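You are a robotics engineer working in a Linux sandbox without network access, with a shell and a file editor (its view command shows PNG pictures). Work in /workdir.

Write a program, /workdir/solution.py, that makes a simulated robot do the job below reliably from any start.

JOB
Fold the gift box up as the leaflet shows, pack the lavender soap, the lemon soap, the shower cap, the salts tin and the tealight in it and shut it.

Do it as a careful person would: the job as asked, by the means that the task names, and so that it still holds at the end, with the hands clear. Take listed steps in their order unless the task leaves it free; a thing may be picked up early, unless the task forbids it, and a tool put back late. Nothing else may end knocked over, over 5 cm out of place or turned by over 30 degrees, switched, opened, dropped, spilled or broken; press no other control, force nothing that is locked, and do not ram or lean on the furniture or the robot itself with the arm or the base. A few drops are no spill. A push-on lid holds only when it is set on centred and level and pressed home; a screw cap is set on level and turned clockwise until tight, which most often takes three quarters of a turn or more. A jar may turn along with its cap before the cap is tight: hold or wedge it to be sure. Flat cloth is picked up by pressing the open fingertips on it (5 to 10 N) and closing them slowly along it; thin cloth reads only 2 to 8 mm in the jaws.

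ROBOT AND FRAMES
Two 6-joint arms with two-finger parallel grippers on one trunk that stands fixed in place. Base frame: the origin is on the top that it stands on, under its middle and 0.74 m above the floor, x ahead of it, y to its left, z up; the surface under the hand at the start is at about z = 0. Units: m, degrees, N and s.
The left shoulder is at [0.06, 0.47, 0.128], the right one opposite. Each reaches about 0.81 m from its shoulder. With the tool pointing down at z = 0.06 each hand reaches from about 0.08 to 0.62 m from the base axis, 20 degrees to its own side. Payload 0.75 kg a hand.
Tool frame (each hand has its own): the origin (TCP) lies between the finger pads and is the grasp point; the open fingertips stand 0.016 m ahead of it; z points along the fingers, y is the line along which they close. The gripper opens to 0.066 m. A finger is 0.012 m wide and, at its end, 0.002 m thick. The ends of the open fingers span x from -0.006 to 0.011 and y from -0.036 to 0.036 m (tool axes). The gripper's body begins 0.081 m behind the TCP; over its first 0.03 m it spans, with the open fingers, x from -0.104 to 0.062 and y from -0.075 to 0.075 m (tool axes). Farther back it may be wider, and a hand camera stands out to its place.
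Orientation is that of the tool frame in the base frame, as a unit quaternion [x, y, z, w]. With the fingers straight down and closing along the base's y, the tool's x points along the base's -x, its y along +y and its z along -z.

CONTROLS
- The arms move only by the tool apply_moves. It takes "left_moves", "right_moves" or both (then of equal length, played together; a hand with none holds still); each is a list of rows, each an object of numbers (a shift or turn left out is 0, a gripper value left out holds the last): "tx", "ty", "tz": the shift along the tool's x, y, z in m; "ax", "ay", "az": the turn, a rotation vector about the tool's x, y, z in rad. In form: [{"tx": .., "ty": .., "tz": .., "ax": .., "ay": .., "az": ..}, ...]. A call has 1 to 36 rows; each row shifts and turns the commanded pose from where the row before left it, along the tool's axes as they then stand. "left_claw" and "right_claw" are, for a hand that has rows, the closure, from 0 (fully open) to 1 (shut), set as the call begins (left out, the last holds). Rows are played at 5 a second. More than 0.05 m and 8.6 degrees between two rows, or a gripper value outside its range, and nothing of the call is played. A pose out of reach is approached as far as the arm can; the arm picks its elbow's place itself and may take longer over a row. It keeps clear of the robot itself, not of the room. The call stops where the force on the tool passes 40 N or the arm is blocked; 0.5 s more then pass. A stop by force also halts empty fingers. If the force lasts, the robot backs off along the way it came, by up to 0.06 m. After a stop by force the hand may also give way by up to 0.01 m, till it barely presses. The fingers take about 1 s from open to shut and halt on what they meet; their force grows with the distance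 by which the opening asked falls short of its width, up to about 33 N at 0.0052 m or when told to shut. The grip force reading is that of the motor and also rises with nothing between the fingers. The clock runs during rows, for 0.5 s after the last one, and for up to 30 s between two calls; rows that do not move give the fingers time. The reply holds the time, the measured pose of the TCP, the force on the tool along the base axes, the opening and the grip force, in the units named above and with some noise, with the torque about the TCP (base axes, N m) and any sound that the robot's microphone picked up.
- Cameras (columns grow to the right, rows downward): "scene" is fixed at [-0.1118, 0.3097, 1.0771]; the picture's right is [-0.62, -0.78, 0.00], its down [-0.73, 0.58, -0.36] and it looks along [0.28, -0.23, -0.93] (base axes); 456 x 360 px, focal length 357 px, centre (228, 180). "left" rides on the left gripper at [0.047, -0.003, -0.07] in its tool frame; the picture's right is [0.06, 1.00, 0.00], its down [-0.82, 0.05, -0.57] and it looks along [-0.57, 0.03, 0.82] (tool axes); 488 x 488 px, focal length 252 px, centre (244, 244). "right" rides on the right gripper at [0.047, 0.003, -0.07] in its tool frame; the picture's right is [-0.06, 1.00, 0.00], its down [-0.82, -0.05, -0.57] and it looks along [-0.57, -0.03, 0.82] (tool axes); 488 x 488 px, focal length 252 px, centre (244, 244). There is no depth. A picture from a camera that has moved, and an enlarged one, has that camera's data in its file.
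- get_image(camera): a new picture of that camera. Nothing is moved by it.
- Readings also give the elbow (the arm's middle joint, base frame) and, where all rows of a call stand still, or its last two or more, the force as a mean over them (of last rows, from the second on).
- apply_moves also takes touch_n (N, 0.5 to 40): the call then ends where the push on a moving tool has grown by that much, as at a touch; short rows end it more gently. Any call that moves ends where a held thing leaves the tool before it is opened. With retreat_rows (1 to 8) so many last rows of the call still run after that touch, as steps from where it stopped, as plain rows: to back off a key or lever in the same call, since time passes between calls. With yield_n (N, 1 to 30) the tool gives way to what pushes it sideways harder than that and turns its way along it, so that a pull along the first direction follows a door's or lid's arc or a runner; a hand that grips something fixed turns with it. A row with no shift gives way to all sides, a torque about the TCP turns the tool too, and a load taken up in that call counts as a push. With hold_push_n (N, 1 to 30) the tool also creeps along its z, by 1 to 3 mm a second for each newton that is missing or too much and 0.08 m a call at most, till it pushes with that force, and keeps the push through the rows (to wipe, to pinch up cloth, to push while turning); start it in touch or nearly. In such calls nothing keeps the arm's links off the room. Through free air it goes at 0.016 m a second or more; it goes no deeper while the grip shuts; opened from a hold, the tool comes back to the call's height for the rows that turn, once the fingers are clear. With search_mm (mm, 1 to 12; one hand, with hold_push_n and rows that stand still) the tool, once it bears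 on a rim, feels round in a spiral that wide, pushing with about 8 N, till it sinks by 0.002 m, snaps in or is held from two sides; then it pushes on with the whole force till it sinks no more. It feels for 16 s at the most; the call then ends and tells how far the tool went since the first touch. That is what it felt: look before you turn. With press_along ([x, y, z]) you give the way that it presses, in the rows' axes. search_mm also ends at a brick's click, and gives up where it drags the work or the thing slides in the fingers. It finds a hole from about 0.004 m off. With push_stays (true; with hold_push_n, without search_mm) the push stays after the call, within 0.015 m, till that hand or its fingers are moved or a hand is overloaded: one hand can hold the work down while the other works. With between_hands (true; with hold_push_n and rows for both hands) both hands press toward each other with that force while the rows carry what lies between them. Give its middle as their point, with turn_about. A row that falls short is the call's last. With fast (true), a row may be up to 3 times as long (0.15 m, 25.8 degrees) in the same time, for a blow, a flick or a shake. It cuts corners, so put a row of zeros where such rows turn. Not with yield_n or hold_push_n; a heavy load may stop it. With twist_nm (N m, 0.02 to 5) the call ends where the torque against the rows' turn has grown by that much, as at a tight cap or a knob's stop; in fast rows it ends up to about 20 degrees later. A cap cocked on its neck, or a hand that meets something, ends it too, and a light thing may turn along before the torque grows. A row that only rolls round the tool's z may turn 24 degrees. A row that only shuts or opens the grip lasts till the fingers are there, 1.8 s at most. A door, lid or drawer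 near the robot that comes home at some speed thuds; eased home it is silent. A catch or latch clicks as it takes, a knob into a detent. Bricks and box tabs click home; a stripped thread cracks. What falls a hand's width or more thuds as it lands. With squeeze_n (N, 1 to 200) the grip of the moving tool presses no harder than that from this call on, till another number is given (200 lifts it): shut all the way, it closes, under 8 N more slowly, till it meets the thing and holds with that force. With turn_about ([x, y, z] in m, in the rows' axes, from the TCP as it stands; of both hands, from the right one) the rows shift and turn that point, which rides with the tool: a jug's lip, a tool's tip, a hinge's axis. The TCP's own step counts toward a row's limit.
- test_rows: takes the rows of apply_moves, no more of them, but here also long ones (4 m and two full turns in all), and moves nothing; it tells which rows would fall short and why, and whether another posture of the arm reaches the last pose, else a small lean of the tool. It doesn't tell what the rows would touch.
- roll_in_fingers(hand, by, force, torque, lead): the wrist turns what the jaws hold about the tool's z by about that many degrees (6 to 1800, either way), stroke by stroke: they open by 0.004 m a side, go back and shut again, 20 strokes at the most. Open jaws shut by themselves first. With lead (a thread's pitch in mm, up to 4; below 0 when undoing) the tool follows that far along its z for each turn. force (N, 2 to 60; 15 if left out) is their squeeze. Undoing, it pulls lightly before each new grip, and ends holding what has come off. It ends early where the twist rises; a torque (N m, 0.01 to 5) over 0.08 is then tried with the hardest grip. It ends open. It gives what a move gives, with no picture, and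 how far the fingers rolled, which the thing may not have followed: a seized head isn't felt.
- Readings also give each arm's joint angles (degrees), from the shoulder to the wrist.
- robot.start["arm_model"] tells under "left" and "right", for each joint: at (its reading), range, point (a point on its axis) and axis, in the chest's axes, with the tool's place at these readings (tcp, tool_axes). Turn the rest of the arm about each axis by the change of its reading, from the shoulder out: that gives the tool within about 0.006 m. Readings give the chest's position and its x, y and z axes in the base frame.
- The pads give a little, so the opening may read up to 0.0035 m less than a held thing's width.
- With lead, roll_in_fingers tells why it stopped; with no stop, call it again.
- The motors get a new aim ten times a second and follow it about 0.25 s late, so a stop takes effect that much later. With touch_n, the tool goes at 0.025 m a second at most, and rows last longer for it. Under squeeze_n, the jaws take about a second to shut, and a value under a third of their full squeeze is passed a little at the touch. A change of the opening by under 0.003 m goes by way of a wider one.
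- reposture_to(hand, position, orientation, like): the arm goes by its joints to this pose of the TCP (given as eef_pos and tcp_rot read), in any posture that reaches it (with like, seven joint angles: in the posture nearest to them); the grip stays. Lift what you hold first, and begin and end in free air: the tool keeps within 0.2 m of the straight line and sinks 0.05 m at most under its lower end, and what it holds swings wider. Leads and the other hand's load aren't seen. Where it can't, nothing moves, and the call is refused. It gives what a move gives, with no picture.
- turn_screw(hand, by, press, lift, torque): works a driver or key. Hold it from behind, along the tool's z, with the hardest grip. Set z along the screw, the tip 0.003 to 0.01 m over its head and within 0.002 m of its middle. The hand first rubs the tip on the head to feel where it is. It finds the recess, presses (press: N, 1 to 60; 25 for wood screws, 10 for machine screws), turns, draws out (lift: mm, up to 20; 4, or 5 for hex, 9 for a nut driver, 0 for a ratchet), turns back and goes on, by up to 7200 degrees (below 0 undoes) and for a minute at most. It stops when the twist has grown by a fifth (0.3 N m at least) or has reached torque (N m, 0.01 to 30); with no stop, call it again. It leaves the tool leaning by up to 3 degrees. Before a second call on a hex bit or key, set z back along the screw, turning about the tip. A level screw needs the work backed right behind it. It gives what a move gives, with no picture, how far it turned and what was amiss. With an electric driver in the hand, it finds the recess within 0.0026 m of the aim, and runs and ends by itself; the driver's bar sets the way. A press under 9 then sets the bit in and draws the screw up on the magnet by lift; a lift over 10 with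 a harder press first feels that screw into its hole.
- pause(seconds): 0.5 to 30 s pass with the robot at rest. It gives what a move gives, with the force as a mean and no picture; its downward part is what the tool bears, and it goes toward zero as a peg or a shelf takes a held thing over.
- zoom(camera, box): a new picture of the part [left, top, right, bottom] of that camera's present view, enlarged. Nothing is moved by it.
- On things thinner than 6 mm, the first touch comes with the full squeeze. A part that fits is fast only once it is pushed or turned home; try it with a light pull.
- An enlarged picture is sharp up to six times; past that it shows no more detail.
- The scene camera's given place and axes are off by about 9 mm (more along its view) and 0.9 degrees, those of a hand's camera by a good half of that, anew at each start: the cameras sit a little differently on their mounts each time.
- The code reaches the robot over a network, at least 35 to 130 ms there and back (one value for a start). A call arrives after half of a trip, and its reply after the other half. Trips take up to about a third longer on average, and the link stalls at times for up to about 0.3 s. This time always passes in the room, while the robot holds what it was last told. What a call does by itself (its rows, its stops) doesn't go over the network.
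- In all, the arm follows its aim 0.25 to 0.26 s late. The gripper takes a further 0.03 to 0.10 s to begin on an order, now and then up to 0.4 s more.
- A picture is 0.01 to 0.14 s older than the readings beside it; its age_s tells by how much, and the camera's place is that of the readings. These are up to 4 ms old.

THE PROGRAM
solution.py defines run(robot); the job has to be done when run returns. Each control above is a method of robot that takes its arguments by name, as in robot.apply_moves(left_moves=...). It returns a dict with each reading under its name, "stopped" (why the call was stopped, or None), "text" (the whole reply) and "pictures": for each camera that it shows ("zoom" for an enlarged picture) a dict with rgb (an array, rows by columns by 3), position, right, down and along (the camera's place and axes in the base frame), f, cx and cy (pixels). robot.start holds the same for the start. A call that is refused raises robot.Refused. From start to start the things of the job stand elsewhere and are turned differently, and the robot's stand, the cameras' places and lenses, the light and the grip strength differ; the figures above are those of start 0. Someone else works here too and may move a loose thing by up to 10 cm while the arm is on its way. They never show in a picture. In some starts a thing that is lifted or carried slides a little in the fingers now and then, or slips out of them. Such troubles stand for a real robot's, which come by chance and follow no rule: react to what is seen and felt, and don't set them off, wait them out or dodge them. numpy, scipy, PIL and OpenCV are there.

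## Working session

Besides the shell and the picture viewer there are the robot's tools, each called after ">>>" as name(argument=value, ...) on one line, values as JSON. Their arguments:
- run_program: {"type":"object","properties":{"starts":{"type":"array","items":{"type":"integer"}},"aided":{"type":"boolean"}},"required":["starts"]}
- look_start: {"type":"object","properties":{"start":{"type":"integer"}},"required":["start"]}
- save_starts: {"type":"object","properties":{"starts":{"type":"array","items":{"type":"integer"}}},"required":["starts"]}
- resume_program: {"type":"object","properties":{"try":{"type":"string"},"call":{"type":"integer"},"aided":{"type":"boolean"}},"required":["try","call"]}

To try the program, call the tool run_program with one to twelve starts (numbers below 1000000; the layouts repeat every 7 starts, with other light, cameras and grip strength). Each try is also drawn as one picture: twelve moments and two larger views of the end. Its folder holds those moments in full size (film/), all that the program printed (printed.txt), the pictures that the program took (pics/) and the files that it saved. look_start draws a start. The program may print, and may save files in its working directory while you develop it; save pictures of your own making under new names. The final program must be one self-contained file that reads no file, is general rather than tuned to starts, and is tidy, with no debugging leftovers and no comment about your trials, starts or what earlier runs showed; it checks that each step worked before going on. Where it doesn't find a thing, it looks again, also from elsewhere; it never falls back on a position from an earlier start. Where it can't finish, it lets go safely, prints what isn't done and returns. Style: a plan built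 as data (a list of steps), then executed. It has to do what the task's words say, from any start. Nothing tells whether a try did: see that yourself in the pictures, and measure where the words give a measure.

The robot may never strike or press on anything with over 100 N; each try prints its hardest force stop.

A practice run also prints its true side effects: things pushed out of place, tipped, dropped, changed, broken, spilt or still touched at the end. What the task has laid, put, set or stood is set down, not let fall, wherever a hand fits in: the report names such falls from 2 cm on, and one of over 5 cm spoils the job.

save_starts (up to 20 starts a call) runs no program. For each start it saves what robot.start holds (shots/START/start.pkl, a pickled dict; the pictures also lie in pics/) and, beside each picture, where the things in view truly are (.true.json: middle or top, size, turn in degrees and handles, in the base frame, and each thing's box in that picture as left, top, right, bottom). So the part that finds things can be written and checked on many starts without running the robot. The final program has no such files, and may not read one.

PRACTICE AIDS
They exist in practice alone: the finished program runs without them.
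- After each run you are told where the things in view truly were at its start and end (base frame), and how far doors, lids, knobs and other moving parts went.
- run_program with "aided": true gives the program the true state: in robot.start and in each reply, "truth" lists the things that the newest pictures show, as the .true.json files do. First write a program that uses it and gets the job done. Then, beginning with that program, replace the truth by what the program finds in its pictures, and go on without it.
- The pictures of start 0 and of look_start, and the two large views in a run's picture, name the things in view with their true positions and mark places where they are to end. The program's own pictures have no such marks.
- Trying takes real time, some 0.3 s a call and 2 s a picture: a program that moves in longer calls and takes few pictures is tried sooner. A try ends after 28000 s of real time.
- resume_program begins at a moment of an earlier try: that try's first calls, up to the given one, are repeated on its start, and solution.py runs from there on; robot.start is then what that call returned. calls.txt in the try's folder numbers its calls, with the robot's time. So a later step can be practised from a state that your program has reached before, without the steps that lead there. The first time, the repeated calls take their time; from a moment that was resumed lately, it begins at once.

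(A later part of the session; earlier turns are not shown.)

```bash
cd /workdir; cat src/kin.py src/body.py src/card.py src/item.py
```

```text
import functools
import itertools

import cv2
import numpy as np
from scipy import ndimage
from scipy.spatial import cKDTree
from scipy.spatial.distance import cdist
from scipy.spatial.transform import Rotation

# ---------------------------------------------------------------- poses (4 x 4, may be stacked)
X, Y, Z = np.eye(3)


def vec(*a):
    return np.array(a, float)


def unit(v):
    return np.asarray(v, float) / np.linalg.norm(v)


def cos(degrees):
    return np.cos(np.radians(degrees))


def sin(degrees):
    return np.sin(np.radians(degrees))


def angle_of(y, x):
    return np.degrees(np.arctan2(y, x))


def turn(axis, degrees):
    """Rotation about the x, y or z axis (0, 1, 2)."""
    i, j = (axis + 1) % 3, (axis + 2) % 3
    R = np.zeros(np.shape(degrees) + (3, 3))
    R[..., axis, axis] = 1
    R[..., i, i] = R[..., j, j] = cos(degrees)
    R[..., j, i] = sin(degrees)
    R[..., i, j] = -R[..., j, i]
    return R


def expm(w):
    return cv2.Rodrigues(np.asarray(w, float))[0]


def logm(R):
    return Rotation.from_matrix(R).as_rotvec()


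def pose(p=(0, 0, 0), R=np.eye(3)):
    T = np.zeros(np.broadcast_shapes(np.shape(p)[:-1], np.shape(R)[:-2]) + (4, 4))
    T[..., :3, :3], T[..., :3, 3], T[..., 3, 3] = R, p, 1
    return T


def flat(x, y, yaw):
    return pose(np.stack([x, y, 0 * x], -1), turn(2, yaw))


def yaw_of(T):
    return angle_of(T[..., 1, 0], T[..., 0, 0])


def apply(T, points):
    points = np.asarray(points, float)
    if points.ndim == 1:
        return T[..., :3, :3] @ points + T[..., :3, 3]
    return points @ np.swapaxes(T[..., :3, :3], -1, -2) + T[..., None, :3, 3]


def raised(T, height):
    return pose(height * Z) @ T


def blend(a, b, step=0.03, swing=6.0):
    """Poses on the straight way from a to b, without a."""
    w, shift = logm(a[:3, :3].T @ b[:3, :3]), b[:3, 3] - a[:3, 3]
    n = max(1, int(np.ceil(max(np.linalg.norm(shift) / step, np.degrees(np.linalg.norm(w)) / swing) - 1e-6)))
    return [pose(a[:3, 3] + shift * k / n, a[:3, :3] @ expm(w * k / n)) for k in range(1, n + 1)]


# ---------------------------------------------------------------- kinematics
SIGN = {"left": -1.0, "right": 1.0}
OTHER = {"left": "right", "right": "left"}
SHOULDER = {hand: vec(0.06, -0.47 * s, 0.128) for hand, s in SIGN.items()}
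LOW, HIGH = vec(-150, -90, 20, -110, 12, -172), vec(150, 68, 172, 110, 123, 172)
TIP = 0.016
OPEN, NARROW = 0.066, 0.026


def chain(hand, q):
    """Joint points, joint axes and tool pose for six joint angles."""
    s, q = SIGN[hand], np.moveaxis(q, -1, 0)
    R2 = turn(2, s * q[0]) @ turn(1, q[1])
    R3 = R2 @ turn(1, q[2])
    R5 = R3 @ turn(2, s * q[3]) @ turn(1, q[4])
    elbow = SHOULDER[hand] + R2 @ vec(0.06, 0, 0.3)
    wrist = elbow + 0.3 * R3[..., 2]
    shoulder = SHOULDER[hand] + 0 * elbow
    points = np.stack([shoulder, shoulder, elbow, wrist, wrist, wrist], -2)
    axes = np.stack([s * Z + 0 * elbow, R2[..., 1], R2[..., 1], s * R3[..., 2], R5[..., 1], s * R5[..., 2]], -2)
    return points, axes, pose(wrist + 0.2 * R5[..., 2], R5 @ turn(2, s * q[5]))


def fk(hand, q):
    return chain(hand, q)[2]


def ik(hand, T):
    """Joint angles (elbow up) for a tool pose; a pose out of reach gives a stretched elbow."""
    s, R = SIGN[hand], T[..., :3, :3]
    w = T[..., :3, 3] - 0.2 * R[..., 2] - SHOULDER[hand]
    upper, bend = np.hypot(0.06, 0.3), angle_of(0.06, 0.3)
    r, d = np.hypot(w[..., 0], w[..., 1]), np.linalg.norm(w, axis=-1)

    def corner(a, b, c):
        return np.degrees(np.arccos(np.clip((a * a + b * b - c * c) / (2 * a * b), -1, 1)))
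    q1 = s * angle_of(w[..., 1], w[..., 0])
    q2 = angle_of(r, w[..., 2]) - corner(upper, d, 0.3) - bend
    q3 = 180 - corner(upper, 0.3, d) + bend
    M = np.swapaxes(turn(2, s * q1) @ turn(1, q2 + q3), -1, -2) @ R
    return np.stack([q1, q2, q3, s * angle_of(M[..., 1, 2], M[..., 0, 2]),
                     np.degrees(np.arccos(np.clip(M[..., 2, 2], -1, 1))),
                     s * angle_of(M[..., 2, 1], -M[..., 2, 0])], -1)


def aim(point, along, closing, at=(0, 0, TIP)):
    """Tool pose with the fingers along one direction, closing along another, and tool point `at` on a point."""
    z = unit(along)
    y = unit(closing - z * (closing @ z))
    R = np.c_[np.cross(y, z), y, z]
    return pose(point - R @ vec(*at), R)


def leaning(toward, degrees, aside=X, aside_degrees=0):
    """Direction of fingers that point down while the wrist leans toward a side."""
    return unit(-Z - toward * np.tan(np.radians(degrees)) - aside * np.tan(np.radians(aside_degrees)))


# ---------------------------------------------------------------- clearance
FINGER = np.array([(0.002, 0.002, 0.011, 0.006), (0, 0.006, -0.004, 0.010), (-0.003, 0.011, -0.026, 0.016),
                   (-0.016, 0.016, -0.055, 0.016), (0.016, 0.016, -0.058, 0.016)])
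PALM = np.array([(0, 0.045, -0.112, 0.034), (0, -0.045, -0.112, 0.034), (0, 0, -0.118, 0.04),
                 (-0.072, 0, -0.11, 0.035), (0.047, 0, -0.078, 0.02), (0, 0, -0.16, 0.042), (0, 0, -0.2, 0.045)])
FINGERS, HAND = 2 * len(FINGER), 2 * len(FINGER) + len(PALM)
MAST = [((0, 0), 0.055, 0.06), ((0, 0), 0.03, 1.3)]
STANDS = [((0, 0), 0.055, 0.03)] + [(SHOULDER[hand][:2], 0.11, 0.075) for hand in SIGN]


def with_radii(centres, radii):
    return np.concatenate([centres, np.broadcast_to(np.reshape(radii, (-1, 1)), centres.shape[:-1] + (1,))], -1)


def hand_balls(T, width):
    """Balls (x, y, z, radius) that cover a hand: the fingers first, then the palm."""
    local = np.r_[FINGER, FINGER * (1, -1, 1, 1), PALM]
    spread = np.r_[[Y] * len(FINGER), [-Y] * len(FINGER), 0 * PALM[:, :3]] * np.asarray(width)[..., None, None] / 2
    return with_radii(apply(T, local[:, :3] + spread), local[:, 3])


def balls(hand, q, width):
    """Balls that cover a whole arm."""
    points, _, T = chain(hand, q)
    shoulder, elbow, wrist = (points[..., None, k, :] for k in (1, 2, 3))
    return np.concatenate([hand_balls(T, width),
                           with_radii(wrist + np.linspace(0.2, 1, 5)[:, None] * (elbow - wrist), 0.042),
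                           with_radii(elbow + np.linspace(0.25, 0.75, 3)[:, None] * (shoulder - elbow), 0.05)], -2)


def gap(a, b):
    """For each set of balls in a, the least distance to the balls b."""
    if not len(b):
        return np.ones(a.shape[:-2])
    apart = (cdist(a.reshape(-1, 4)[:, :3], b[:, :3]) - b[:, 3]).min(1)
    return (apart.reshape(a.shape[:-1]) - a[..., 3]).min(-1)


def point_gap(a, points):
    """For each set of balls, the least distance to some points, up to 5 cm."""
    if not len(points):
        return np.ones(a.shape[:-2])
    return (np.minimum(cKDTree(points).query(a[..., :3], distance_upper_bound=0.1)[0], 0.1) - a[..., 3]).min(-1)


def post_gap(a, xy, radius, top):
    """For each set of balls, the least distance to an upright cylinder."""
    out, up = np.hypot(a[..., 0] - xy[0], a[..., 1] - xy[1]) - radius, a[..., 2] - top
    return (np.where((out > 0) & (up > 0), np.hypot(out, up), np.maximum(out, up)) - a[..., 3]).min(-1)


def joint_room(q):
    """Room left to the joint limits; a degree counts as 2 mm."""
    return 0.002 * np.minimum(q - LOW, HIGH - q).min(-1)


def own_gap(hand, q, a):
    """Room left to the joint limits, the table, the arm's base and the mast."""
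    base = SHOULDER[hand][:2]
    gaps = [joint_room(q), (a[..., FINGERS:, 2] - a[..., FINGERS:, 3]).min(-1) - 0.005,
            post_gap(a[..., :HAND, :], base, 0.12, 0.08), post_gap(a[..., :HAND, :], base, 0.08, 0.18)]
    return np.min(gaps + [post_gap(a, *post) for post in MAST], 0)


# ---------------------------------------------------------------- the blank
# Box frame: origin under the middle of the floor panel, +y toward the lid, z up.
CARD = 0.003
HX, HY, WALL = 0.1015, 0.0915, 0.053
EAR_Y, TOP_Y, INNER_Y, LID_Y, FLAP_Y, WING_X = 0.0885, 0.1445, 0.151, 0.145, 0.3175, 0.0975


def make_panels():
    """name: (parent, point on the crease, crease axis, outline); folding up turns about the axis."""
    def both(half):
        return [(x, y) for x, y in half] + [(-x, y) for x, y in half[::-1]]
    panels = {
        "floor": (None, None, None, both([(HX, -HY), (HX, HY)])),
        "front": ("floor", (0, -HY), (-1, 0), both([(0.1028, -TOP_Y), (0.1028, -HY)])),
        "top": ("front", (0, -TOP_Y), (-1, 0), both([(0.0988, -INNER_Y), (0.0988, -TOP_Y)])),
        "inner": ("top", (0, -INNER_Y), (-1, 0), both([(0.039, -0.2025), (0.040, -0.2055), (0.072, -0.2055),
                                                       (0.073, -0.2025), (0.097, -0.2025), (0.0988, -INNER_Y)])),
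        "back": ("floor", (0, HY), (1, 0), both([(HX, HY), (HX, LID_Y)])),
        "lid": ("back", (0, LID_Y), (1, 0), both([(WING_X, LID_Y), (WING_X, FLAP_Y)])),
        "flap": ("lid", (0, FLAP_Y), (1, 0), both([(0.0917, FLAP_Y), (0.0802, 0.3615)])),
    }
    for s, tag in ((1, "+"), (-1, "-")):
        def put(points, t=1):
            return [(s * x, t * y) for x, y in points][::s * t]
        panels["side" + tag] = ("floor", (s * HX, 0), (0, -s),
                                put([(HX, -EAR_Y), (0.1544, -EAR_Y), (0.1544, EAR_Y), (HX, EAR_Y)]))
        ear = [(0.1043, EAR_Y), (0.1524, EAR_Y), (0.1524, 0.1283), (0.1428, 0.1483), (0.1043, 0.1483)]
        panels["front ear" + tag] = ("side" + tag, (0, -EAR_Y), (-1, 0), put(ear, -1))
        panels["back ear" + tag] = ("side" + tag, (0, EAR_Y), (1, 0), put(ear))
        panels["wing" + tag] = ("lid", (s * WING_X, 0), (0, -s),
                                put([(WING_X, 0.1515), (0.110, 0.1555), (0.1215, 0.166), (0.132, 0.181),
                                     (0.1419, 0.200), (0.1419, 0.2925), (WING_X, 0.309)]))
    return panels


PANELS = make_panels()
NAMES = list(PANELS)
SLOTS = [[(a, -0.0878), (a, -0.0832), (b, -0.0832), (b, -0.0878)] for a, b in ((0.038, 0.0745), (-0.0745, -0.038))]


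def frames(angles):
    """For each panel the pose that takes its flat coordinates into the box frame."""
    out = {"floor": np.eye(4)}
    for name, (parent, point, axis, _) in PANELS.items():
        if parent:
            R, pivot = expm(np.radians(angles.get(name, 0.0)) * vec(*axis, 0)), vec(*point, CARD / 2)
            out[name] = out[parent] @ pose(pivot - R @ pivot, R)
    return out


def inside(outline, xy, margin=0.0):
    """Which points lie in the convex hull of an outline, at least margin from its rim."""
    hull = cv2.convexHull(np.float32(outline))[:, 0].astype(float)
    edge = np.roll(hull, -1, 0) - hull
    normal = np.c_[edge[:, 1], -edge[:, 0]] / np.linalg.norm(edge, axis=1)[:, None]
    return (xy @ normal.T - (hull * normal).sum(1) < -margin).all(1)


def make_samples(gap=0.005):
    """Points along the panels' edges: panel, place, outward normal, and whether it is a crease."""
    found = []
    rims = [(n, PANELS[n][3]) for n in NAMES] + [("floor", s) for s in SLOTS]
    for name, outline in rims:
        pts = np.array(outline)
        others = [n for n in NAMES if PANELS[n][0] == name or PANELS[name][0] == n]
        for a, b in zip(pts, np.roll(pts, -1, 0)):
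            length = np.linalg.norm(b - a)
            n = int(round(length / gap))
            normal = vec(b[1] - a[1], a[0] - b[0]) / length
            for k in range(n if length > 0.004 else 0):
                p = a + (b - a) * (k + 0.5) / n
                meets = [o for o in others if inside(PANELS[o][3], (p + 0.0005 * normal)[None])[0]]
                if not meets or meets[0] != PANELS[name][0]:
                    found.append((NAMES.index(name), *p, *normal, NAMES.index(meets[0]) if meets else -1))
    found = np.array(found)
    return found[:, 0].astype(int), found[:, 1:3], found[:, 3:5], found[:, 5].astype(int)


S_PANEL, S_XY, S_OUT, S_CREASE = make_samples()


def make_cover(name, gap=0.02):
    """Points that cover a panel."""
    grid = np.mgrid[-0.16:0.16:gap, -0.21:0.37:gap].reshape(2, -1).T
    xy = np.r_[S_XY[S_PANEL == NAMES.index(name)][::3], grid[inside(PANELS[name][3], grid)], PANELS[name][3]]
    return np.c_[xy, np.full(len(xy), CARD / 2)]


COVER = {name: make_cover(name) for name in NAMES}


def card_points(angles, names=NAMES):
    places = frames(angles)
    return np.concatenate([apply(places[name], COVER[name]) for name in names])


def thinned(points, step=0.02):
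    """Of the points in each cell of a grid, the one farthest from the box's long axis."""
    points = points[np.argsort(-np.abs(points[:, 0]) - 0.3 * np.abs(points[:, 1]))]
    cells = np.rint(points / step + (0, 0, 0.1)).astype(int) @ (1, 100, 10000)
    return points[np.unique(cells, return_index=True)[1]]


def card_balls(box, angles):
    return with_radii(apply(box, card_points(angles)), 0.003)


# ---------------------------------------------------------------- the items
class Item:
    """A thing to be packed; its pose lies under its middle, with x along its length."""

    def __init__(self, name, size, slot):
        self.name, self.size, self.slot, self.round = name, vec(*size), vec(*slot, CARD), size[0] == size[1]
        self.pose, self.holder = None, None

    def stances(self):
        """Its pose, and for a round one the same turned every way."""
        return self.pose @ pose(R=turn(2, np.arange(0, 180, 15) if self.round else [0]))

    @property
    def balls(self):
        x, y, z = self.size / 2
        if self.round:
            centres = (x - z) * np.c_[cos(np.arange(0, 360, 45)), sin(np.arange(0, 360, 45)), np.zeros(8)]
        else:
            centres = vec(*[(i * (x - z), j * (y - z), 0) for i in (-1, -0.33, 0.33, 1) for j in (-1, 1)])
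        return with_radii(apply(self.pose, centres + z * Z), 1.15 * z)


ITEMS = [("shower cap", (0.068, 0.04, 0.018), (-0.05, -0.03)),
         ("lavender soap", (0.062, 0.042, 0.02), (-0.05, 0.036)),
         ("lemon soap", (0.062, 0.042, 0.02), (0.04, 0.038)),
         ("salts tin", (0.05, 0.05, 0.02), (0.017, -0.026)),
         ("tealight", (0.038, 0.038, 0.018), (0.068, -0.03))]
```

```bash
cd /workdir; cat src/ground.py src/jobs.py src/arm.py
```

```text
# ---------------------------------------------------------------- the table and what stands on it
CELL, CORNER = 0.005, vec(-0.45, -0.75)
GRID = CORNER + CELL * np.stack(np.mgrid[:250, :300], -1)


def lookup(field, points, step=(CELL, CELL, 0.01)):
    n = field.ndim
    index = np.rint((points[..., :n] - np.r_[CORNER, 0][:n]) / step[:n]).astype(int)
    return field[tuple(np.clip(index[..., k], 0, field.shape[k] - 1) for k in range(n))]


def depth(mask):
    """How far each cell lies inside a mask (below 0: outside)."""
    return CELL * (ndimage.distance_transform_edt(mask) - ndimage.distance_transform_edt(~mask))


class Ground:
    """Where the table bears, and the room around things that must not be touched."""

    def __init__(self, table, blocked, middle):
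        self.table = depth(table)
        shares = np.linspace(0, 1, 80)[:, None, None]
        cells = GRID[blocked]
        behind = lookup(blocked, middle + shares * (cells - middle)).mean(0) * np.linalg.norm(cells - middle, axis=1)
        height = np.full(blocked.shape, -1.0)
        height[blocked] = np.minimum(0.04 + 1.4 * behind, 0.3)
        labels, count = ndimage.label(blocked)
        small = np.r_[False, ndimage.sum(blocked, labels, range(1, count + 1)) * CELL ** 2 < 0.008]
        height[small[labels]] = 0.05
        solid = height[..., None] >= 0.01 * np.arange(42)
        solid[0, 0, 0] = True
        self.distance = ndimage.distance_transform_edt(~solid, sampling=(CELL, CELL, 0.01)).astype("f4")

    def gap(self, a):
        return (lookup(self.distance, a) - a[..., 3]).min(-1)

    def card_cost(self, boxes, card, slack=0.0):
        """What each box pose costs: the card keeps off things and on the table, and what is raised off the robot."""
        costs, high = [], card[:, 2] > 0.008
        for chunk in np.array_split(boxes, len(boxes) // 100 + 1):
            a = with_radii(apply(chunk, card), 0.002)
            room = np.minimum(self.gap(a), lookup(self.table, a).min(-1) + 0.07)
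            cost = 20 * np.maximum(-np.min([post_gap(a, xy, plate, 0.02) for xy, plate, _ in STANDS], 0), 0)
            for xy, plate, column in STANDS if high.any() else []:
                room = np.minimum(room, post_gap(a[:, high], xy, column, 1))
                cost += 60 * np.maximum(-post_gap(a[:, high], xy, plate, 0.02), 0)
            costs.append(np.where(room > -slack, cost + 100 * np.maximum(0.012 - room, 0), np.inf))
        return np.concatenate(costs)


# ---------------------------------------------------------------- what each step asks of the hands
class Option:
    """One way for a hand to do its part: key poses in the box frame, and the line that it works on."""

    def __init__(self, keys, cost=0.0, line=np.nan, **details):
        self.keys, self.cost, self.line = np.array(keys), cost, line
        self.__dict__.update(details)


class Part:
    """All options of one hand in a job, and the jaws' opening at each key pose."""

    def __init__(self, options, widths, hover=0.035, skip=0):
        self.options, self.widths, self.skip = options, np.r_[widths[0], widths], skip
        keys = np.array([o.keys for o in options])
        self.keys = np.concatenate([raised(keys[:, :1], hover), keys], 1)
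        self.balls = hand_balls(self.keys, self.widths)
        self.cost, self.line = np.array([(o.cost, o.line) for o in options]).T

    def only(self, good):
        return Part([o for o, keep in zip(self.options, good) if keep], self.widths[1:])

    def costs(self, hand, boxes, ground, slack=0.0):
        """For each box pose and option: what it costs this hand, infinite where it cannot."""
        costs = np.full((len(boxes), len(self.options)), np.inf)
        wrists = apply(boxes, self.keys[:, 1, :3, 3] - 0.2 * self.keys[:, 1, :3, 2])
        near = np.argwhere(np.linalg.norm(wrists - SHOULDER[hand], axis=-1) < 0.605)
        for chunk in np.array_split(near, len(near) * len(self.widths) // 2000 + 1):
            q = ik(hand, boxes[chunk[:, 0], None] @ self.keys[chunk[:, 1]])
            good = (joint_room(q).min(-1) > 0) & (np.abs(np.diff(q, axis=1)).max((1, 2), initial=0) < 120)
            a = balls(hand, q[good], self.widths)
            room = np.minimum(own_gap(hand, q[good], a), ground.gap(a) - 0.004).min(1)
            room = np.minimum(room, lookup(ground.table, a[:, 1, [0, FINGERS // 2]]).min(-1))
            costs[tuple(chunk[good].T)] = np.where(room > -slack, 100 * np.maximum(0.015 - room, 0), np.inf)
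        return costs + self.cost

    def arm(self, hand, box, option):
        """Balls that cover the arm at the key poses of an option."""
        return balls(hand, ik(hand, box @ self.keys[option]), self.widths).reshape(-1, 4)


class Job:
    """A working hand and a helping hand at the card, which passes through the given shapes."""

    def __init__(self, work, hold, shapes):
        points = np.concatenate([card_points(angles) for angles in shapes])
        self.card = thinned(points)
        hold = hold.only(point_gap(hold.balls[..., hold.skip:, :], points[points[:, 2] > 0.008]).min(1) > 0.005)
        off = np.nan_to_num(np.abs(work.line[:, None] - hold.line))
        pair = np.full(off.shape, np.inf)
        for k, a in enumerate(work.balls):
            near = np.flatnonzero(off[k] < 0.031)
            apart = gap(hold.balls[near, 1], a.reshape(-1, 4))
            pair[k, near] = np.where(apart > 0.014, 60 * np.maximum(0.03 - apart, 0) + 20 * off[k, near], np.inf)
        useful = np.isfinite(pair).any(0)
        self.work, self.hold, self.pair = work, hold.only(useful), pair[:, useful]

    def solve(self, boxes, ground, slack=0.0):
        """For each box pose the least cost, with the working hand and the two options that give it."""
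        best, choice = np.full(len(boxes), np.inf), [None] * len(boxes)
        card = ground.card_cost(boxes, self.card, slack)
        for hand in SIGN:
            where = np.flatnonzero(np.isfinite(card))
            work = self.work.costs(hand, boxes[where], ground, slack)
            where, work = where[np.isfinite(work).any(1)], work[np.isfinite(work).any(1)]
            for k, works, holds in zip(where, work, self.hold.costs(OTHER[hand], boxes[where], ground, slack)):
                table = works[:, None] + holds + self.pair + card[k]
                for _ in range(3):
                    w, h = np.unravel_index(table.argmin(), table.shape)
                    if table[w, h] >= best[k]:
                        break
                    arms = self.work.arm(hand, boxes[k], w), self.hold.arm(OTHER[hand], boxes[k], h)
                    if gap(*arms) > 0.012:
                        best[k], choice[k] = table[w, h], (hand, w, h)
                    table[w, h] = np.inf
        return best, choice

    def prepare(self, cell, choice):
        hand, w, h = choice
        busy = [with_radii(apply(cell.box, self.card), 0.008),
                self.work.arm(hand, cell.box, w), self.hold.arm(OTHER[hand], cell.box, h)]
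        clear_way(cell, np.concatenate(busy), cell.box)
        team = Team(cell, hand, self.work.options[w], self.hold.options[h])
        team.engage(self.work.widths[0])
        return team


def make_presses():
    """Poses of shut fingers that stand on the origin, upright or leaning, and what each costs."""
    for heading, tilt in [(0, 0)] + list(itertools.product(range(0, 360, 45), (18, 34))):
        for roll in (0, 90, 180, 270):
            T = aim(np.zeros(3), leaning(turn(2, heading) @ X, tilt), turn(2, heading + roll) @ X)
            corners = apply(T, [(x, y, TIP) for x in (-0.006, 0.009) for y in (-0.002, 0.002)])
            yield raised(T, -corners[:, 2].min()), tilt / 60


PRESSES = list(make_presses())


def pressing(spots, across=None):
    """Ways to set the shut fingertips on one of these spots; the first spots are the better ones."""
    return Part([Option([pose(spot) @ T], 0.02 * rank + cost, np.nan if across is None else spot @ across)
                 for rank, spot in enumerate(np.array(spots)) for T, cost in PRESSES], [0])


class Lever:
    """Poses of a hand whose outer finger works on a flap that lies beyond a crease."""

    def __init__(self, crease, out, length, roll, aside=0):
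        self.crease, self.out, self.length, self.roll, self.aside = vec(*crease, 0), out, length, roll, aside
        self.along = np.cross(Z, out)
        self.line = self.crease @ self.along

    def finger(self, out, height, tilt, width=OPEN):
        point = self.crease + out * self.out + (height + 0.0055 * sin(abs(self.aside))) * Z
        return aim(point, leaning(self.out, tilt, self.along, self.aside), self.roll * self.out,
                   (0.002, self.roll * width / 2, TIP))

    def rim(self, angle, more=0.0, height=0.0, tilt=5):
        """The fingertip at the flap's cut edge."""
        radius = self.length + more
        return self.finger(radius * cos(angle), radius * sin(angle) + height, tilt)

    def face(self, angle, width=NARROW):
        """The fingertip on the flap's outer face."""
        radius = self.length - np.interp(angle, (0, 40, 90), (0.004, 0.009, 0.012))
        return self.finger(radius * cos(angle), radius * sin(angle) + 0.001,
                           np.interp(angle, (20, 65, 150), (5, 15, 28)), width)


def flap_job(name, angles, top):
    """Raise a side, a wing or the lid's flap."""
    s = -1 if name.endswith("-") else 1
    if name.startswith("side"):
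        out, length, places = s * X, WALL, [(s * HX, y) for y in (0, 0.035, -0.035, 0.07, -0.07)]
        spots = [(-s * x, y, CARD) for x in (0.02, 0.045) for y in (0, 0.025, -0.025, 0.05, -0.05, 0.075, -0.075)]
    elif name.startswith("wing"):
        out, length, places = s * X, 0.0444, [(s * WING_X, y) for y in (0.245, 0.212, 0.28)]
        spots = [(-s * x, y, CARD) for x in (0.02, 0.045) for y in (0.235, 0.21, 0.26, 0.185, 0.295)]
    else:
        out, length, places = Y, 0.044, [(x, FLAP_Y) for x in (0, 0.035, -0.035)]
        spots = [(x, y, CARD) for y in (0.2, 0.16) for x in (0, 0.03, -0.03, 0.06, -0.06)]
    levers = [Lever(place, out, length, roll, aside) for place in places for roll in (1, -1) for aside in (0, 20, -20)]
    works = [Option([v.rim(0, 0.012), v.face(30, OPEN), v.face(65, OPEN), v.face(top)],
                    0.05 * (k // 6) + abs(v.aside) / 25, v.line, lever=v) for k, v in enumerate(levers)]
    return Job(Part(works, [OPEN, OPEN, OPEN, NARROW]), pressing(spots, np.cross(Z, out)),
               [{**angles, name: a} for a in (0, 20, 55, 90, top)])


def ear_pose(name, angle, roll, side=86.0):
    """An upright hand that holds an ear by its upper edge."""
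    s, t = (-1 if name.endswith("-") else 1), (-1 if name.startswith("front") else 1)
    along = vec(-s * sin(angle), t * cos(angle), 0)
    root = vec(s * (HX + 0.037 * cos(side) / sin(side)), t * EAR_Y, 0.037)
    return aim(root + 0.046 * along, -Z, roll * np.cross(Z, along), (0.002, 0, TIP))


def ear_job(name, angles, top):
    works = [Option([ear_pose(name, a, roll) for a in np.linspace(0, top, 6)], roll=roll) for roll in (1, -1)]
    rows = (-0.06, 0, 0.06, 0.115) + (-0.115,) * (angles.get("front", 0) < 3)
    spots = [(x, y, CARD) for y in rows for x in (-0.065, -0.02, 0.02, 0.065)]
    return Job(Part(works, [NARROW] + [0] * 5), pressing(spots), [{**angles, name: a} for a in (0, 45, 90, top)])


def front_job(name, angles, top):
    works = []
    for x, roll in itertools.product((0, -0.022, 0.022), (1, -1)):
        edge, wall = Lever((x, -INNER_Y), -Y, 0.0515, roll), Lever((x, -HY), -Y, 0, roll)
        keys = [edge.rim(0, 0.012), wall.finger(0.046, 0.02, -20, 0), wall.finger(0.03, 0.06, -8, 0),
                wall.finger(0, 0.042, 8), wall.finger(0.105, 0.05, 26, 0.045), wall.finger(0, 0.041, 26, 0.045),
                wall.finger(0, 0.008, -8, 0)]
        works.append(Option(keys, 5 * abs(x), wall.line, lever=edge, wall=wall))
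    spots = [(x, y, CARD) for y in (0.03, 0.055, 0.115) for x in (0, -0.022, 0.022)]
    shapes = [angles] + [{**angles, "front": f, "top": t} for f, t in ((0, 20), (0, 90), (45, 55), (87, 55), (90, 150))]
    return Job(Part(works, [OPEN, 0, 0, OPEN, 0.045, 0.045, 0]), pressing(spots, X), shapes)


def wing_pose(s, angle, roll):
    """A hand that holds a wing by its upper edge while back wall and lid are raised by this angle."""
    place = frames({"back": angle, "wing+": 90, "wing-": 90})["wing+" if s > 0 else "wing-"]
    return aim(apply(place, (s * (WING_X + 0.028), 0.208, CARD / 2)), leaning(-Y, 0.45 * angle), roll * X, (0.002, 0, TIP))


def lid_shapes(angles, turns):
    return [{**angles, "back": min(a, 90), "lid": max(a - 90, 0)} for a in turns]


def on_items():
    return pressing([(*slot, CARD + size[2]) for _, size, slot in ITEMS])


def back_job(name, angles, top):
    works = [Option([wing_pose(s, a, roll) for a in np.linspace(0, top, 4)], side=s, roll=roll)
             for s in (1, -1) for roll in (1, -1)]
    return Job(Part(works, [NARROW, 0, 0, NARROW]), on_items(), lid_shapes(angles, (0, 30, top)))


def lid_pose(option, angle, more=0.0):
    """Shut fingertips behind the lid, when back wall and lid together have turned by this angle."""
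    back = np.interp(angle, (0, 40, 90, 150), (0.008, 0.016, 0.03, 0.055)) - more
    point = apply(frames(lid_shapes({}, [angle])[0])["lid"], (option.x, FLAP_Y - back, 0))
    return aim(point, leaning(Y, option.tilt), option.roll * X, (0.008 if option.roll < 0 else -0.006, 0, TIP))


def guide_pose(press, angle, flap):
    """Fingertips, turned as in a pressing pose, on the outer face of the lid's flap."""
    place = frames({**lid_shapes({}, [angle])[0], "flap": flap})["flap"]
    point = apply(place, (np.clip(press[0, 3], -0.04, 0.04), FLAP_Y + 0.027, 0))
    corners = vec(*[(x, y, TIP) for x in (-0.006, 0.009) for y in (-0.002, 0.002)]) @ press[:3, :3].T
    return pose(point - corners[np.argmax(corners[:, 1])] * (0, 1, 1), press[:3, :3])


def lid_job(name, angles, top):
    start, works = angles["back"] + angles["lid"], []
    for x, (roll, tilt) in itertools.product((0, 0.04, -0.04), ((-1, 30), (-1, 38), (1, 38))):
        way = Option([], x=x, roll=roll, tilt=tilt)
        keys = [lid_pose(way, start + 10, 0.03), lid_pose(way, start - 8, 0.02)] + [lid_pose(way, a) for a in (50, 80, top)]
        works.append(Option(keys, 5 * abs(x) + 0.1 * roll + 0.1, x=x, roll=roll, tilt=tilt))
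    holds = on_items()
    holds = holds.only([o.keys[0][1, 2] > 0.35 for o in holds.options])
    return Job(Part(works, [0] * 5), holds, lid_shapes(angles, (start, 60, 90, top)))


# ---------------------------------------------------------------- the arms
STIFFNESS = vec(2.5, 3.0, 4.0, 0.8, 1.5, 0.5)  # N m per degree
ROW = ("tx", "ty", "tz", "ax", "ay", "az")


class Trouble(Exception):
    """A step cannot go on as planned."""


class Arm:
    """One arm: turns true tool poses into rows, allowing for joint offsets, sag and friction."""

    def __init__(self, hand, reading):
        self.hand = hand
        self.offset, self.bias, self.push = np.zeros(6), np.zeros(6), np.zeros(3)
        self.read(reading)
        self.command, self.goal = self.raw, self.q

    def read(self, r):
        self.raw = pose(r[self.hand + "_eef_pos"], Rotation.from_quat(r[self.hand + "_tcp_rot"]).as_matrix())
        coarse, fine = np.delete(vec(*r[self.hand + "_joint angles"]), 2), ik(self.hand, self.raw)
        self.q = fine if np.abs(fine - coarse).max() < 1.5 else coarse
        self.force, self.width = vec(*r[self.hand + "_force"]), r[self.hand + "_grip_width"]

    @property
    def pose(self):
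        return fk(self.hand, self.q + self.offset)

    @property
    def aim(self):
        return fk(self.hand, self.goal + self.offset)

    @property
    def balls(self):
        return balls(self.hand, self.q + self.offset, self.width)

    def lag(self, q, way):
        """Where the joints come to rest relative to their command when they arrive moving that way."""
        points, axes, T = chain(self.hand, q)
        masses = ((0.8, 0.2 * points[1] + 0.8 * points[2]), (0.8, (points[2] + points[3]) / 2),
                  (0.9, points[3] + T[:3, :3] @ vec(-0.02, 0, 0.09)))
        load = sum(axes[1] @ np.cross(c - points[1], -9.8 * m * Z) for m, c in masses)
        friction = vec(0.17, 0.6 + 0.08 * load, 0.55, 0.15, 0.3, 0.22)
        return self.bias + vec(0, 0.2 * load - 0.5, 0, 0, 0, 0) - way * friction

    def eased(self, path):
        """The path with its last stretch slowed down, so that the soft joints do not swing past its end."""
        a, b = ik(self.hand, ([self.aim] + path)[-2]), ik(self.hand, path[-1])
        if np.abs(b - a)[:3].max() < 1.2:
            return path
        return path[:-1] + [fk(self.hand, a + share * (b - a)) for share in (0.55, 0.85)] + path[-1:]

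    def rows(self, path, push):
        """For each pose of the path, and two more to settle, the rows that lead there; push is a force to exert."""
        q, commands, way = self.q, [], np.zeros(6)
        for k, T in enumerate(path):
            new = ik(self.hand, T) - self.offset
            way = np.clip((new - q) / 0.12, -1, 1) if np.abs(new - q).max() > 1e-6 else way
            q = new
            points, axes, _ = chain(self.hand, q)
            force = push if k else (push + self.push) / 2
            give = np.cross(axes, T[:3, 3] - points) @ force / STIFFNESS
            commands.append(fk(self.hand, q + give - self.lag(q, way)))
        give = np.cross(axes, T[:3, 3] - points) @ push / STIFFNESS
        commands += [fk(self.hand, q + give - self.lag(q, share * way)) for share in (1, 0.4)]
        self.push, self.goal = push, q
        groups = []
        for command in commands:
            groups.append([])
            for T in blend(self.command, command, 0.048, 8.3):
                step = np.linalg.inv(self.command) @ T
                groups[-1].append(dict(zip(ROW, map(float, np.r_[step[:3, 3], logm(step[:3, :3])]))))
                self.command = T
        return groups

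    def learn(self):
        """After a move through free air: take in how far the arm fell short."""
        miss = self.q - self.goal
        if np.abs(miss).max() > 2.5:
            self.command = fk(self.hand, self.q - self.lag(self.q, 0))
        else:
            self.bias += 0.5 * np.clip(miss, -1, 1)

    def halt(self):
        self.command, self.goal, self.push = self.raw, self.q, np.zeros(3)
```

```bash
cd /workdir; cat src/motion.py src/stage.py
```

```text
# ---------------------------------------------------------------- moving both arms
REST = vec(0, -25, 105, 0, 95, 0)
NONE = np.zeros(3)


class Motion:
    """The robot's arms, among the things that are believed to be on the table."""

    def __init__(self, robot):
        self.robot, self.reply, self.clicks = robot, robot.start, 0
        self.arms = {hand: Arm(hand, robot.start) for hand in SIGN}
        self.box, self.angles, self.items, self.ground = np.eye(4), dict.fromkeys(NAMES, 0.0), {}, None
        self.chance = np.random.default_rng(0)

    def take(self, reply):
        self.reply = reply
        self.clicks += reply["text"].count("click")
        for arm in self.arms.values():
            arm.read(reply)

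    def play(self, paths, push=None, claw=None, carrying=False, **limits):
        """Lead hands along their paths together; push gives forces (N) and claw the jaws' openings (m)."""
        paths = {hand: self.arms[hand].eased(list(path)) for hand, path in paths.items()}
        length = max(len(path) for path in paths.values())
        groups = {hand: self.arms[hand].rows(path + [path[-1]] * (length - len(path)), (push or {}).get(hand, NONE))
                  for hand, path in paths.items()}
        rows = {hand: [] for hand in paths}
        for step in zip(*groups.values()):
            for hand, group in zip(groups, step):
                rows[hand] += group + [{}] * (max(map(len, step)) - len(group))
        claws = {hand + "_claw": float(np.clip(1 - width / OPEN, 0, 1)) for hand, width in (claw or {}).items()}
        for k in range(0, max(map(len, rows.values())), 36):
            moves = {hand + "_moves": rows[hand][k:k + 36] for hand in rows}
            self.take(self.robot.apply_moves(**moves, **claws, **limits))
            if "out of reach" in self.reply["text"]:
                for hand in paths:
                    self.arms[hand].halt()
                raise Trouble("a pose was out of reach")
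            if self.reply["stopped"]:
                pushing = {hand: (arm.aim, arm.push) for hand, arm in self.arms.items() if arm.push.any()}
                for arm in self.arms.values():
                    arm.halt()
                if "left the tool" not in self.reply["stopped"] or carrying:
                    raise Trouble(self.reply["stopped"])
                ends = {hand: [T] for hand, (T, _) in pushing.items()} | {hand: paths[hand][-1:] for hand in paths}
                return self.play(ends, {hand: force for hand, (_, force) in pushing.items()}, claw, True)

    def go(self, hand, goal, step=0.03, push=NONE, **limits):
        self.play({hand: blend(self.arms[hand].aim, goal, step)}, {hand: push}, **limits)

    def jaws(self, hand, width, rows=3, **limits):
        self.play({hand: [self.arms[hand].aim] * rows}, None, {hand: width}, **limits)

    def wait(self, seconds):
        self.take(self.robot.pause(seconds=seconds))

    def let_up(self):
        """Lift the hands that press on the card."""
        paths = {hand: blend(arm.aim, raised(arm.aim, 0.035), 0.018) for hand, arm in self.arms.items() if arm.push.any()}
        if paths:
            self.play(paths)

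    def item_balls(self, without=None):
        return np.concatenate([np.zeros((0, 4))] + [item.balls for item in self.items.values() if item is not without])

    def holds(self, item):
        """Whether an item lies within the walls."""
        x, y, z = apply(np.linalg.inv(self.box), item.pose[:3, 3])
        return self.angles["front"] > 80 and abs(x) < HX - 0.012 and abs(y) < HY - 0.015 and z < 0.03

    def contents(self):
        """Points on top of the packed items, in the box frame."""
        tops = [item.balls[:, :3] + 0.008 * Z for item in self.items.values() if self.holds(item)]
        return apply(np.linalg.inv(self.box), np.concatenate([np.zeros((0, 3))] + tops))

    def route(self, hand, goal, width, load):
        """A path through free air, or None: straight up, across by the joints, and straight down."""
        arm, other = self.arms[hand], self.arms[OTHER[hand]].balls
        items, card = self.item_balls(load), apply(self.box, card_points(self.angles))
        carried = np.zeros((0, 4)) if load is None else vec((0.014, 0, 0.004, 0.026), (-0.014, 0, 0.004, 0.026))

        def room(q, skip=0):
            a = balls(hand, q, width)
            b = np.concatenate([with_radii(apply(fk(hand, q), carried[:, :3]), carried[:, 3]), a], 1)
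            b = b[:, skip and skip + len(carried):]
            return np.min([own_gap(hand, q, a), gap(a, other) - 0.015, self.ground.gap(b) - 0.004, gap(b, items) - 0.005,
                           point_gap(b, card) - 0.008, (b[..., 2] - b[..., 3]).min(1) - 0.005], 0)

        def ladder(T):
            """Joint angles on the way straight up from a pose, as far as that way is clear."""
            q = ik(hand, np.array([raised(T, h) for h in np.arange(0, 0.3, 0.02)]))
            clear = room(q, FINGERS)
            return q[:np.argmax(np.r_[clear, -1] < min(clear[0], 0) - 0.004)]

        def across(a, b):
            n = max(len(blend(fk(hand, a), fk(hand, b), 0.042, 7.2)), int(np.abs(b - a).max() / 7.2) + 1)
            return a + (b - a) * np.arange(1, n + 1)[:, None] / n

        if gap(balls(hand, ik(hand, goal), width), other) < 0.008:
            return None
        up, down = ladder(arm.aim), ladder(goal)
        least = min(0, room(up[:1], FINGERS)[0], room(down[:1], FINGERS)[0]) - 0.003
        ends = list(itertools.product(np.flatnonzero(room(up) > least), np.flatnonzero(room(down) > least)))
        ends.sort(key=lambda e: e[0] + e[1] + 0.5 * abs(e[0] - e[1]))
        tries = [(end, 0) for end in ends[:40:2] + ends[40::9]]
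        tries += [(ends[self.chance.integers(len(ends))], 6 + k / 12) for k in range(300 if ends else 0)]
        for (i, j), spread in tries:
            via = (up[i] + down[j]) / 2 + spread * self.chance.normal(size=6) * (1, 1, 1, 0.5, 1, 1)
            via[1] -= spread / 2
            middle = np.r_[across(up[i], via), across(via, down[j])] if spread else across(up[i], down[j])
            stops = np.r_[up[i:i + 1], middle]
            if room(np.r_[middle, (stops[1:] + stops[:-1]) / 2]).min() > least:
                return list(fk(hand, np.r_[up[i:0:-2][::-1], middle, down[:j][::2][::-1]][:-1])) + [goal]
        return None

    def travel(self, hand, goal, claw=None, load=None):
        """Go to a pose through free air; the other arm makes way if it has to."""
        arm, other = self.arms[hand], OTHER[hand]
        width = max(arm.width, claw or 0)
        path = self.route(hand, goal, width, load)
        if path is None and np.abs(self.arms[other].goal - REST).max() > 8:
            away = self.route(other, fk(other, REST), self.arms[other].width, None)
            if away:
                self.play({other: away})
                path = self.route(hand, goal, width, load)
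        if path is None:
            raise Trouble("no free way for the %s hand" % hand)
        self.play({hand: path}, None, None if claw is None else {hand: claw}, load is not None)
        arm.learn()

    def bring(self, goals):
        """Bring hands to their poses, each with its opening; the one whose place is free goes first."""
        self.let_up()
        order = sorted(goals, key=lambda h: gap(balls(h, ik(h, goals[h][0]), OPEN), self.arms[OTHER[h]].balls) < 0.02)
        for hand in order * 2:
            if len(blend(self.arms[hand].aim, goals[hand][0], 0.003, 1)) > 1:
                self.travel(hand, *goals[hand])

    def rest(self):
        self.bring({hand: (fk(hand, REST), None) for hand in SIGN})


# ---------------------------------------------------------------- moving the items
def grasp_options():
    """Ways to hold an item across its short side, in the item's frame."""
    return Part([Option([aim(vec(0, 0, 0.005 + 0.0055 * sin(abs(lean))), leaning(X, lean), roll * Y)], abs(lean) / 25)
                 for roll in (1, -1) for lean in (0, 20, -20)], [OPEN], 0.075)


GRASPS = grasp_options()


def grasp_costs(cell, hand, item, places, width):
    """For each place of an item and each grasp: what it costs this hand among the other things."""
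    costs = GRASPS.costs(hand, places, cell.ground, 0.003)
    good = np.isfinite(costs)
    a = hand_balls((places[:, None] @ GRASPS.keys[:, 1])[good], width)
    card = apply(cell.box, card_points(cell.angles))
    room = np.minimum(gap(a, cell.item_balls(item)), point_gap(a, card[card[:, 2] > 0.008]))
    costs[good] += np.where(room > -0.012, 150 * np.maximum(0.006 - room, 0), np.inf)
    return costs


def choose_grasp(cell, item, places, extra):
    """The best hand, the item's pose as it is grasped, the grasp, and the place to take it to."""
    starts = item.stances()
    best, choice = np.inf, None
    for hand in SIGN:
        picks = grasp_costs(cell, hand, item, starts, OPEN)
        if np.isfinite(picks).any():
            rolls = [ik(hand, T[:, None] @ GRASPS.keys[:, 1])[..., 5] for T in (starts, places)]
            total = (picks[:, None] + grasp_costs(cell, hand, item, places, item.size[1] + 0.01) + extra[:, None]
                     + np.abs(rolls[0][:, None] - rolls[1]) / 600 + np.abs(rolls[0] - cell.arms[hand].q[5])[:, None] / 600)
            s, p, g = np.unravel_index(total.argmin(), total.shape)
            if total[s, p, g] < best:
                best, choice = total[s, p, g], (hand, starts[s], GRASPS.keys[g, 1], places[p])
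    if choice is None:
        raise Trouble("no way to take the " + item.name)
    return choice


def carry(cell, item, places, extra, boxed=False):
    """Take an item to the best of some places and set it down there."""
    cell.let_up()
    for _ in range(4):
        hand, start, grasp, place = choose_grasp(cell, item, places, extra)
        cell.travel(hand, raised(start @ grasp, 0.06), OPEN)
        before = item.pose
        cell.spot(hand, item)
        if len(blend(before, item.pose, 0.015, 15)) == 1:
            break
    else:
        raise Trouble("the %s does not stay put" % item.name)
    item.pose = pose(item.pose[:3, 3], (start if item.round else item.pose)[:3, :3])
    cell.go(hand, raised(item.pose @ grasp, 0.03))
    cell.go(hand, item.pose @ grasp, 0.01)
    cell.jaws(hand, 0, 6, squeeze_n=16)
    if abs(cell.arms[hand].width - item.size[1]) > 0.007:
        raise Trouble("the %s is not in the fingers" % item.name)
    item.holder = hand
    cell.travel(hand, raised(place @ grasp, 0.065), load=item)
    if abs(cell.arms[hand].width - item.size[1]) > 0.007:
        raise Trouble("the %s slipped out" % item.name)
    before = cell.box
    grasp = cell.grasp_seen(hand, item, grasp)
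    place = (cell.box @ np.linalg.inv(before) @ place if boxed else place) @ grasp
    cell.go(hand, raised(place, 0.015), 0.02, carrying=True)
    cell.go(hand, place, 0.005, -1.5 * Z, carrying=True)
    cell.jaws(hand, item.size[1] + 0.01)
    item.holder, item.pose = None, place @ np.linalg.inv(grasp)
    cell.go(hand, raised(place, 0.065), 0.02)
    cell.spot(hand, item)


def park(cell, item, busy, box):
    """Set an item aside, off the busy balls and well off the line along which the box gets slid."""
    spots = np.c_[GRID[::4, ::4].reshape(-1, 2), np.full(GRID[::4, ::4, 0].size, 0.01)]
    a = with_radii(spots[:, None], 0.04)
    room = np.min([lookup(cell.ground.table, spots) - 0.055, cell.ground.gap(a) - 0.03, gap(a, busy) - 0.02,
                   gap(a, cell.item_balls(item)) - 0.02, point_gap(a, apply(cell.box, card_points(cell.angles))) - 0.02]
                  + [post_gap(a, xy, plate, 1) - 0.02 for xy, plate, _ in STANDS], 0)
    spots = spots[room > 0] * (1, 1, 0)
    x, y, _ = apply(np.linalg.inv(box), spots).T
    extra = (20 * np.maximum(0.28 - np.hypot(x, y - np.clip(y, -0.2, 0.5)), 0)
             + 3 * np.linalg.norm(spots - item.pose[:3, 3], axis=1))
    best = np.argsort(extra)[:150]
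    places = pose(spots[best, None], turn(2, np.arange(0, 180, 45))).reshape(-1, 4, 4)
    carry(cell, item, places, np.repeat(extra[best], 4))


def clear_way(cell, busy, box):
    """Set aside the items that are in the way of these balls; tell whether there were any."""
    found = [item for item in cell.items.values() if not cell.holds(item) and gap(item.balls, busy) < 0.012]
    for item in sorted(found, key=lambda item: -np.linalg.norm(item.pose[:3, 3] - box[:3, 3])):
        park(cell, item, busy, box)
    return bool(found)


class Packing:
    """The job of putting an item in its place in the box, with a hand that can take it from where it lies."""

    def __init__(self, cell, name):
        self.item, self.card = cell.items[name], thinned(card_points(cell.angles))
        self.hands = [hand for hand in SIGN
                      if np.isfinite(grasp_costs(cell, hand, self.item, self.item.stances(), OPEN)).any()]

    def solve(self, boxes, ground, slack=0.0):
        costs = [GRASPS.costs(hand, boxes @ pose(self.item.slot), ground, slack).min(1) for hand in self.hands]
        return ground.card_cost(boxes, self.card, slack) + np.min(costs + [np.full(len(boxes), np.inf)], 0), [None] * len(boxes)

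    def prepare(self, cell, choice):
        return cell


def pack(cell, name):
    item = cell.items[name]
    carry(cell, item, (cell.box @ pose(item.slot))[None], np.zeros(1), True)


# ---------------------------------------------------------------- moving the box
def remoteness(a, b):
    return np.linalg.norm(a[..., :3, 3] - b[..., :3, 3], axis=-1) + np.abs((yaw_of(a) - yaw_of(b) + 180) % 360 - 180) / 300


def stations(cell):
    """Poses that the box can be slid to, the nearest first."""
    heading = 180 * round(yaw_of(cell.box) / 180)
    x, y, yaw = np.mgrid[0.08:0.42:0.012, -0.3:0.301:0.025, -45:46:7.5].reshape(3, -1)
    boxes = flat(x, y, yaw + heading)
    boxes = boxes[np.isfinite(cell.ground.card_cost(boxes, thinned(card_points(cell.angles))))]
    return boxes[np.argsort(remoteness(boxes, cell.box))]


def slideway(cell, goal, vias):
    """The box's poses on a clear way to a goal, straight or by way of one other pose; None if there is none."""
    card = thinned(card_points(cell.angles))
    slack = next((s for s in (0.003, 0.01, 0.03) if np.isfinite(cell.ground.card_cost(cell.box[None], card, s)[0])), 0.08)
    detours = remoteness(vias, cell.box) + remoteness(vias, goal)
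    for via in [None, *vias[np.argsort(detours)[:900:3]]]:
        way = blend(cell.box, goal, 0.012, 2.5) if via is None else \
            blend(cell.box, via, 0.012, 2.5) + blend(via, goal, 0.012, 2.5)
        if np.isfinite(cell.ground.card_cost(np.array(way), card, slack)).all():
            return np.array(way)
    return None


@functools.lru_cache(None)
def drag_options(on_lid):
    if on_lid:
        return pressing([(x, y, CARD) for y in (0.23, 0.19, 0.27) for x in (0, 0.055, -0.055)])
    return pressing([(x, y, CARD) for y in (0, -0.035, 0.045, 0.122) for x in (0, 0.055, -0.055)])


def choose_drag(cell, way):
    """Fingertips that lead the box as far along the way as can be: one can shift it, it takes two to turn it."""
    card = card_points(cell.angles)
    card = np.r_[card[card[:, 2] > 0.008], cell.contents()]
    parts = [drag_options(False), drag_options(True)]
    parts = [part.only(point_gap(part.balls, card).min(1) > 0.004) for part in parts]
    boxes = np.r_[cell.box[None], way]
    costs = {(hand, k): np.maximum.accumulate(part.costs(hand, boxes, cell.ground, 0.002))
             for hand in SIGN for k, part in enumerate(parts)}
    teams = [[(hand, 0), (OTHER[hand], 1)] for hand in SIGN]
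    if abs((yaw_of(way[-1]) - yaw_of(cell.box) + 180) % 360 - 180) < 2:
        teams += [[(hand, 0)] for hand in SIGN]
    for end in range(len(way), 0, -1):
        for team in sorted(teams, key=lambda team: sum(costs[member][end].min() + 1 for member in team)):
            picks = [(hand, parts[k], costs[hand, k][end].argmin()) for hand, k in team]
            if all(np.isfinite(costs[member][end].min()) for member in team) and (len(team) == 1 or all(
                    gap(*[part.arm(hand, box, k) for hand, part, k in picks]) > 0.012 for box in boxes[:end + 1:3])):
                return way[:end], {hand: part.keys[k, 1] for hand, part, k in picks}
    raise Trouble("no way to slide the box")


def slide(cell, way):
    """Slide the box along the way, or as far as it goes without setting the fingertips anew."""
    way, tips = choose_drag(cell, way)
    start, card = cell.box, thinned(card_points(cell.angles))
    boxes = np.r_[start[None], way]
    busy = [with_radii(apply(boxes, card), 0.008)] + [hand_balls(boxes @ T, 0) for T in tips.values()]
    clear_way(cell, np.concatenate([a.reshape(-1, 4) for a in busy]), way[-1])
    cell.bring({hand: (cell.box @ raised(T, 0.035), 0) for hand, T in tips.items()})
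    cell.confirm(next(iter(tips)), start)
    down = {hand: blend(cell.arms[hand].aim, cell.box @ T, 0.012) for hand, T in tips.items()}
    cell.play(down, dict.fromkeys(tips, -3 * Z))
    before = cell.box
    ahead = {hand: unit((way[-1] @ T - before @ T)[:3, 3] + 1e-4 * Z) for hand, T in tips.items()}
    cell.slid(way[-1])
    cell.play({hand: [before @ T, *(way @ T)] for hand, T in tips.items()},
              {hand: -12 * Z + 5 * ahead[hand] for hand in tips})
    cell.let_up()
    cell.look(next(iter(tips)))


def best_station(cell, jobs):
    """A way to a pose of the box that suits the first job that can be done at all, and if possible the others."""
    boxes = stations(cell)
    effort = 8 * remoteness(boxes, cell.box)
    for job in jobs.values():
        costs = np.full(len(boxes), np.inf)
        for k in range(0, len(boxes), 150):
            if np.sort(costs)[7] < effort[k] + 0.3:
                break
            costs[k:k + 150] = job.solve(boxes[k:k + 150], cell.ground)[0] + effort[k:k + 150]
        best = np.argsort(costs)[:min(40, np.isfinite(costs).sum())]
        if len(best):
            later = sum(0.5 * np.minimum(other.solve(boxes[best], cell.ground)[0], 3)
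                        for other in jobs.values() if other is not job)
            for k in best[np.argsort(costs[best] + later)][:10]:
                way = slideway(cell, boxes[k], boxes)
                if way is not None:
                    return way
    raise Trouble("no place for the box from which to go on")


def stage(cell, jobs):
    """Choose one of the jobs, and see to it that the box lies right for it and that no item is in the way."""
    for slides in range(7):
        solved = {name: job.solve(cell.box[None], cell.ground, 0.004 if slides else 0.001) for name, job in jobs.items()}
        name = min(solved, key=lambda name: solved[name][0][0])
        (cost,), (choice,) = solved[name]
        if cost < 3 + 2 * slides:
            return name, jobs[name].prepare(cell, choice)
        slide(cell, best_station(cell, jobs))
    raise Trouble("the box does not come to lie right")
```

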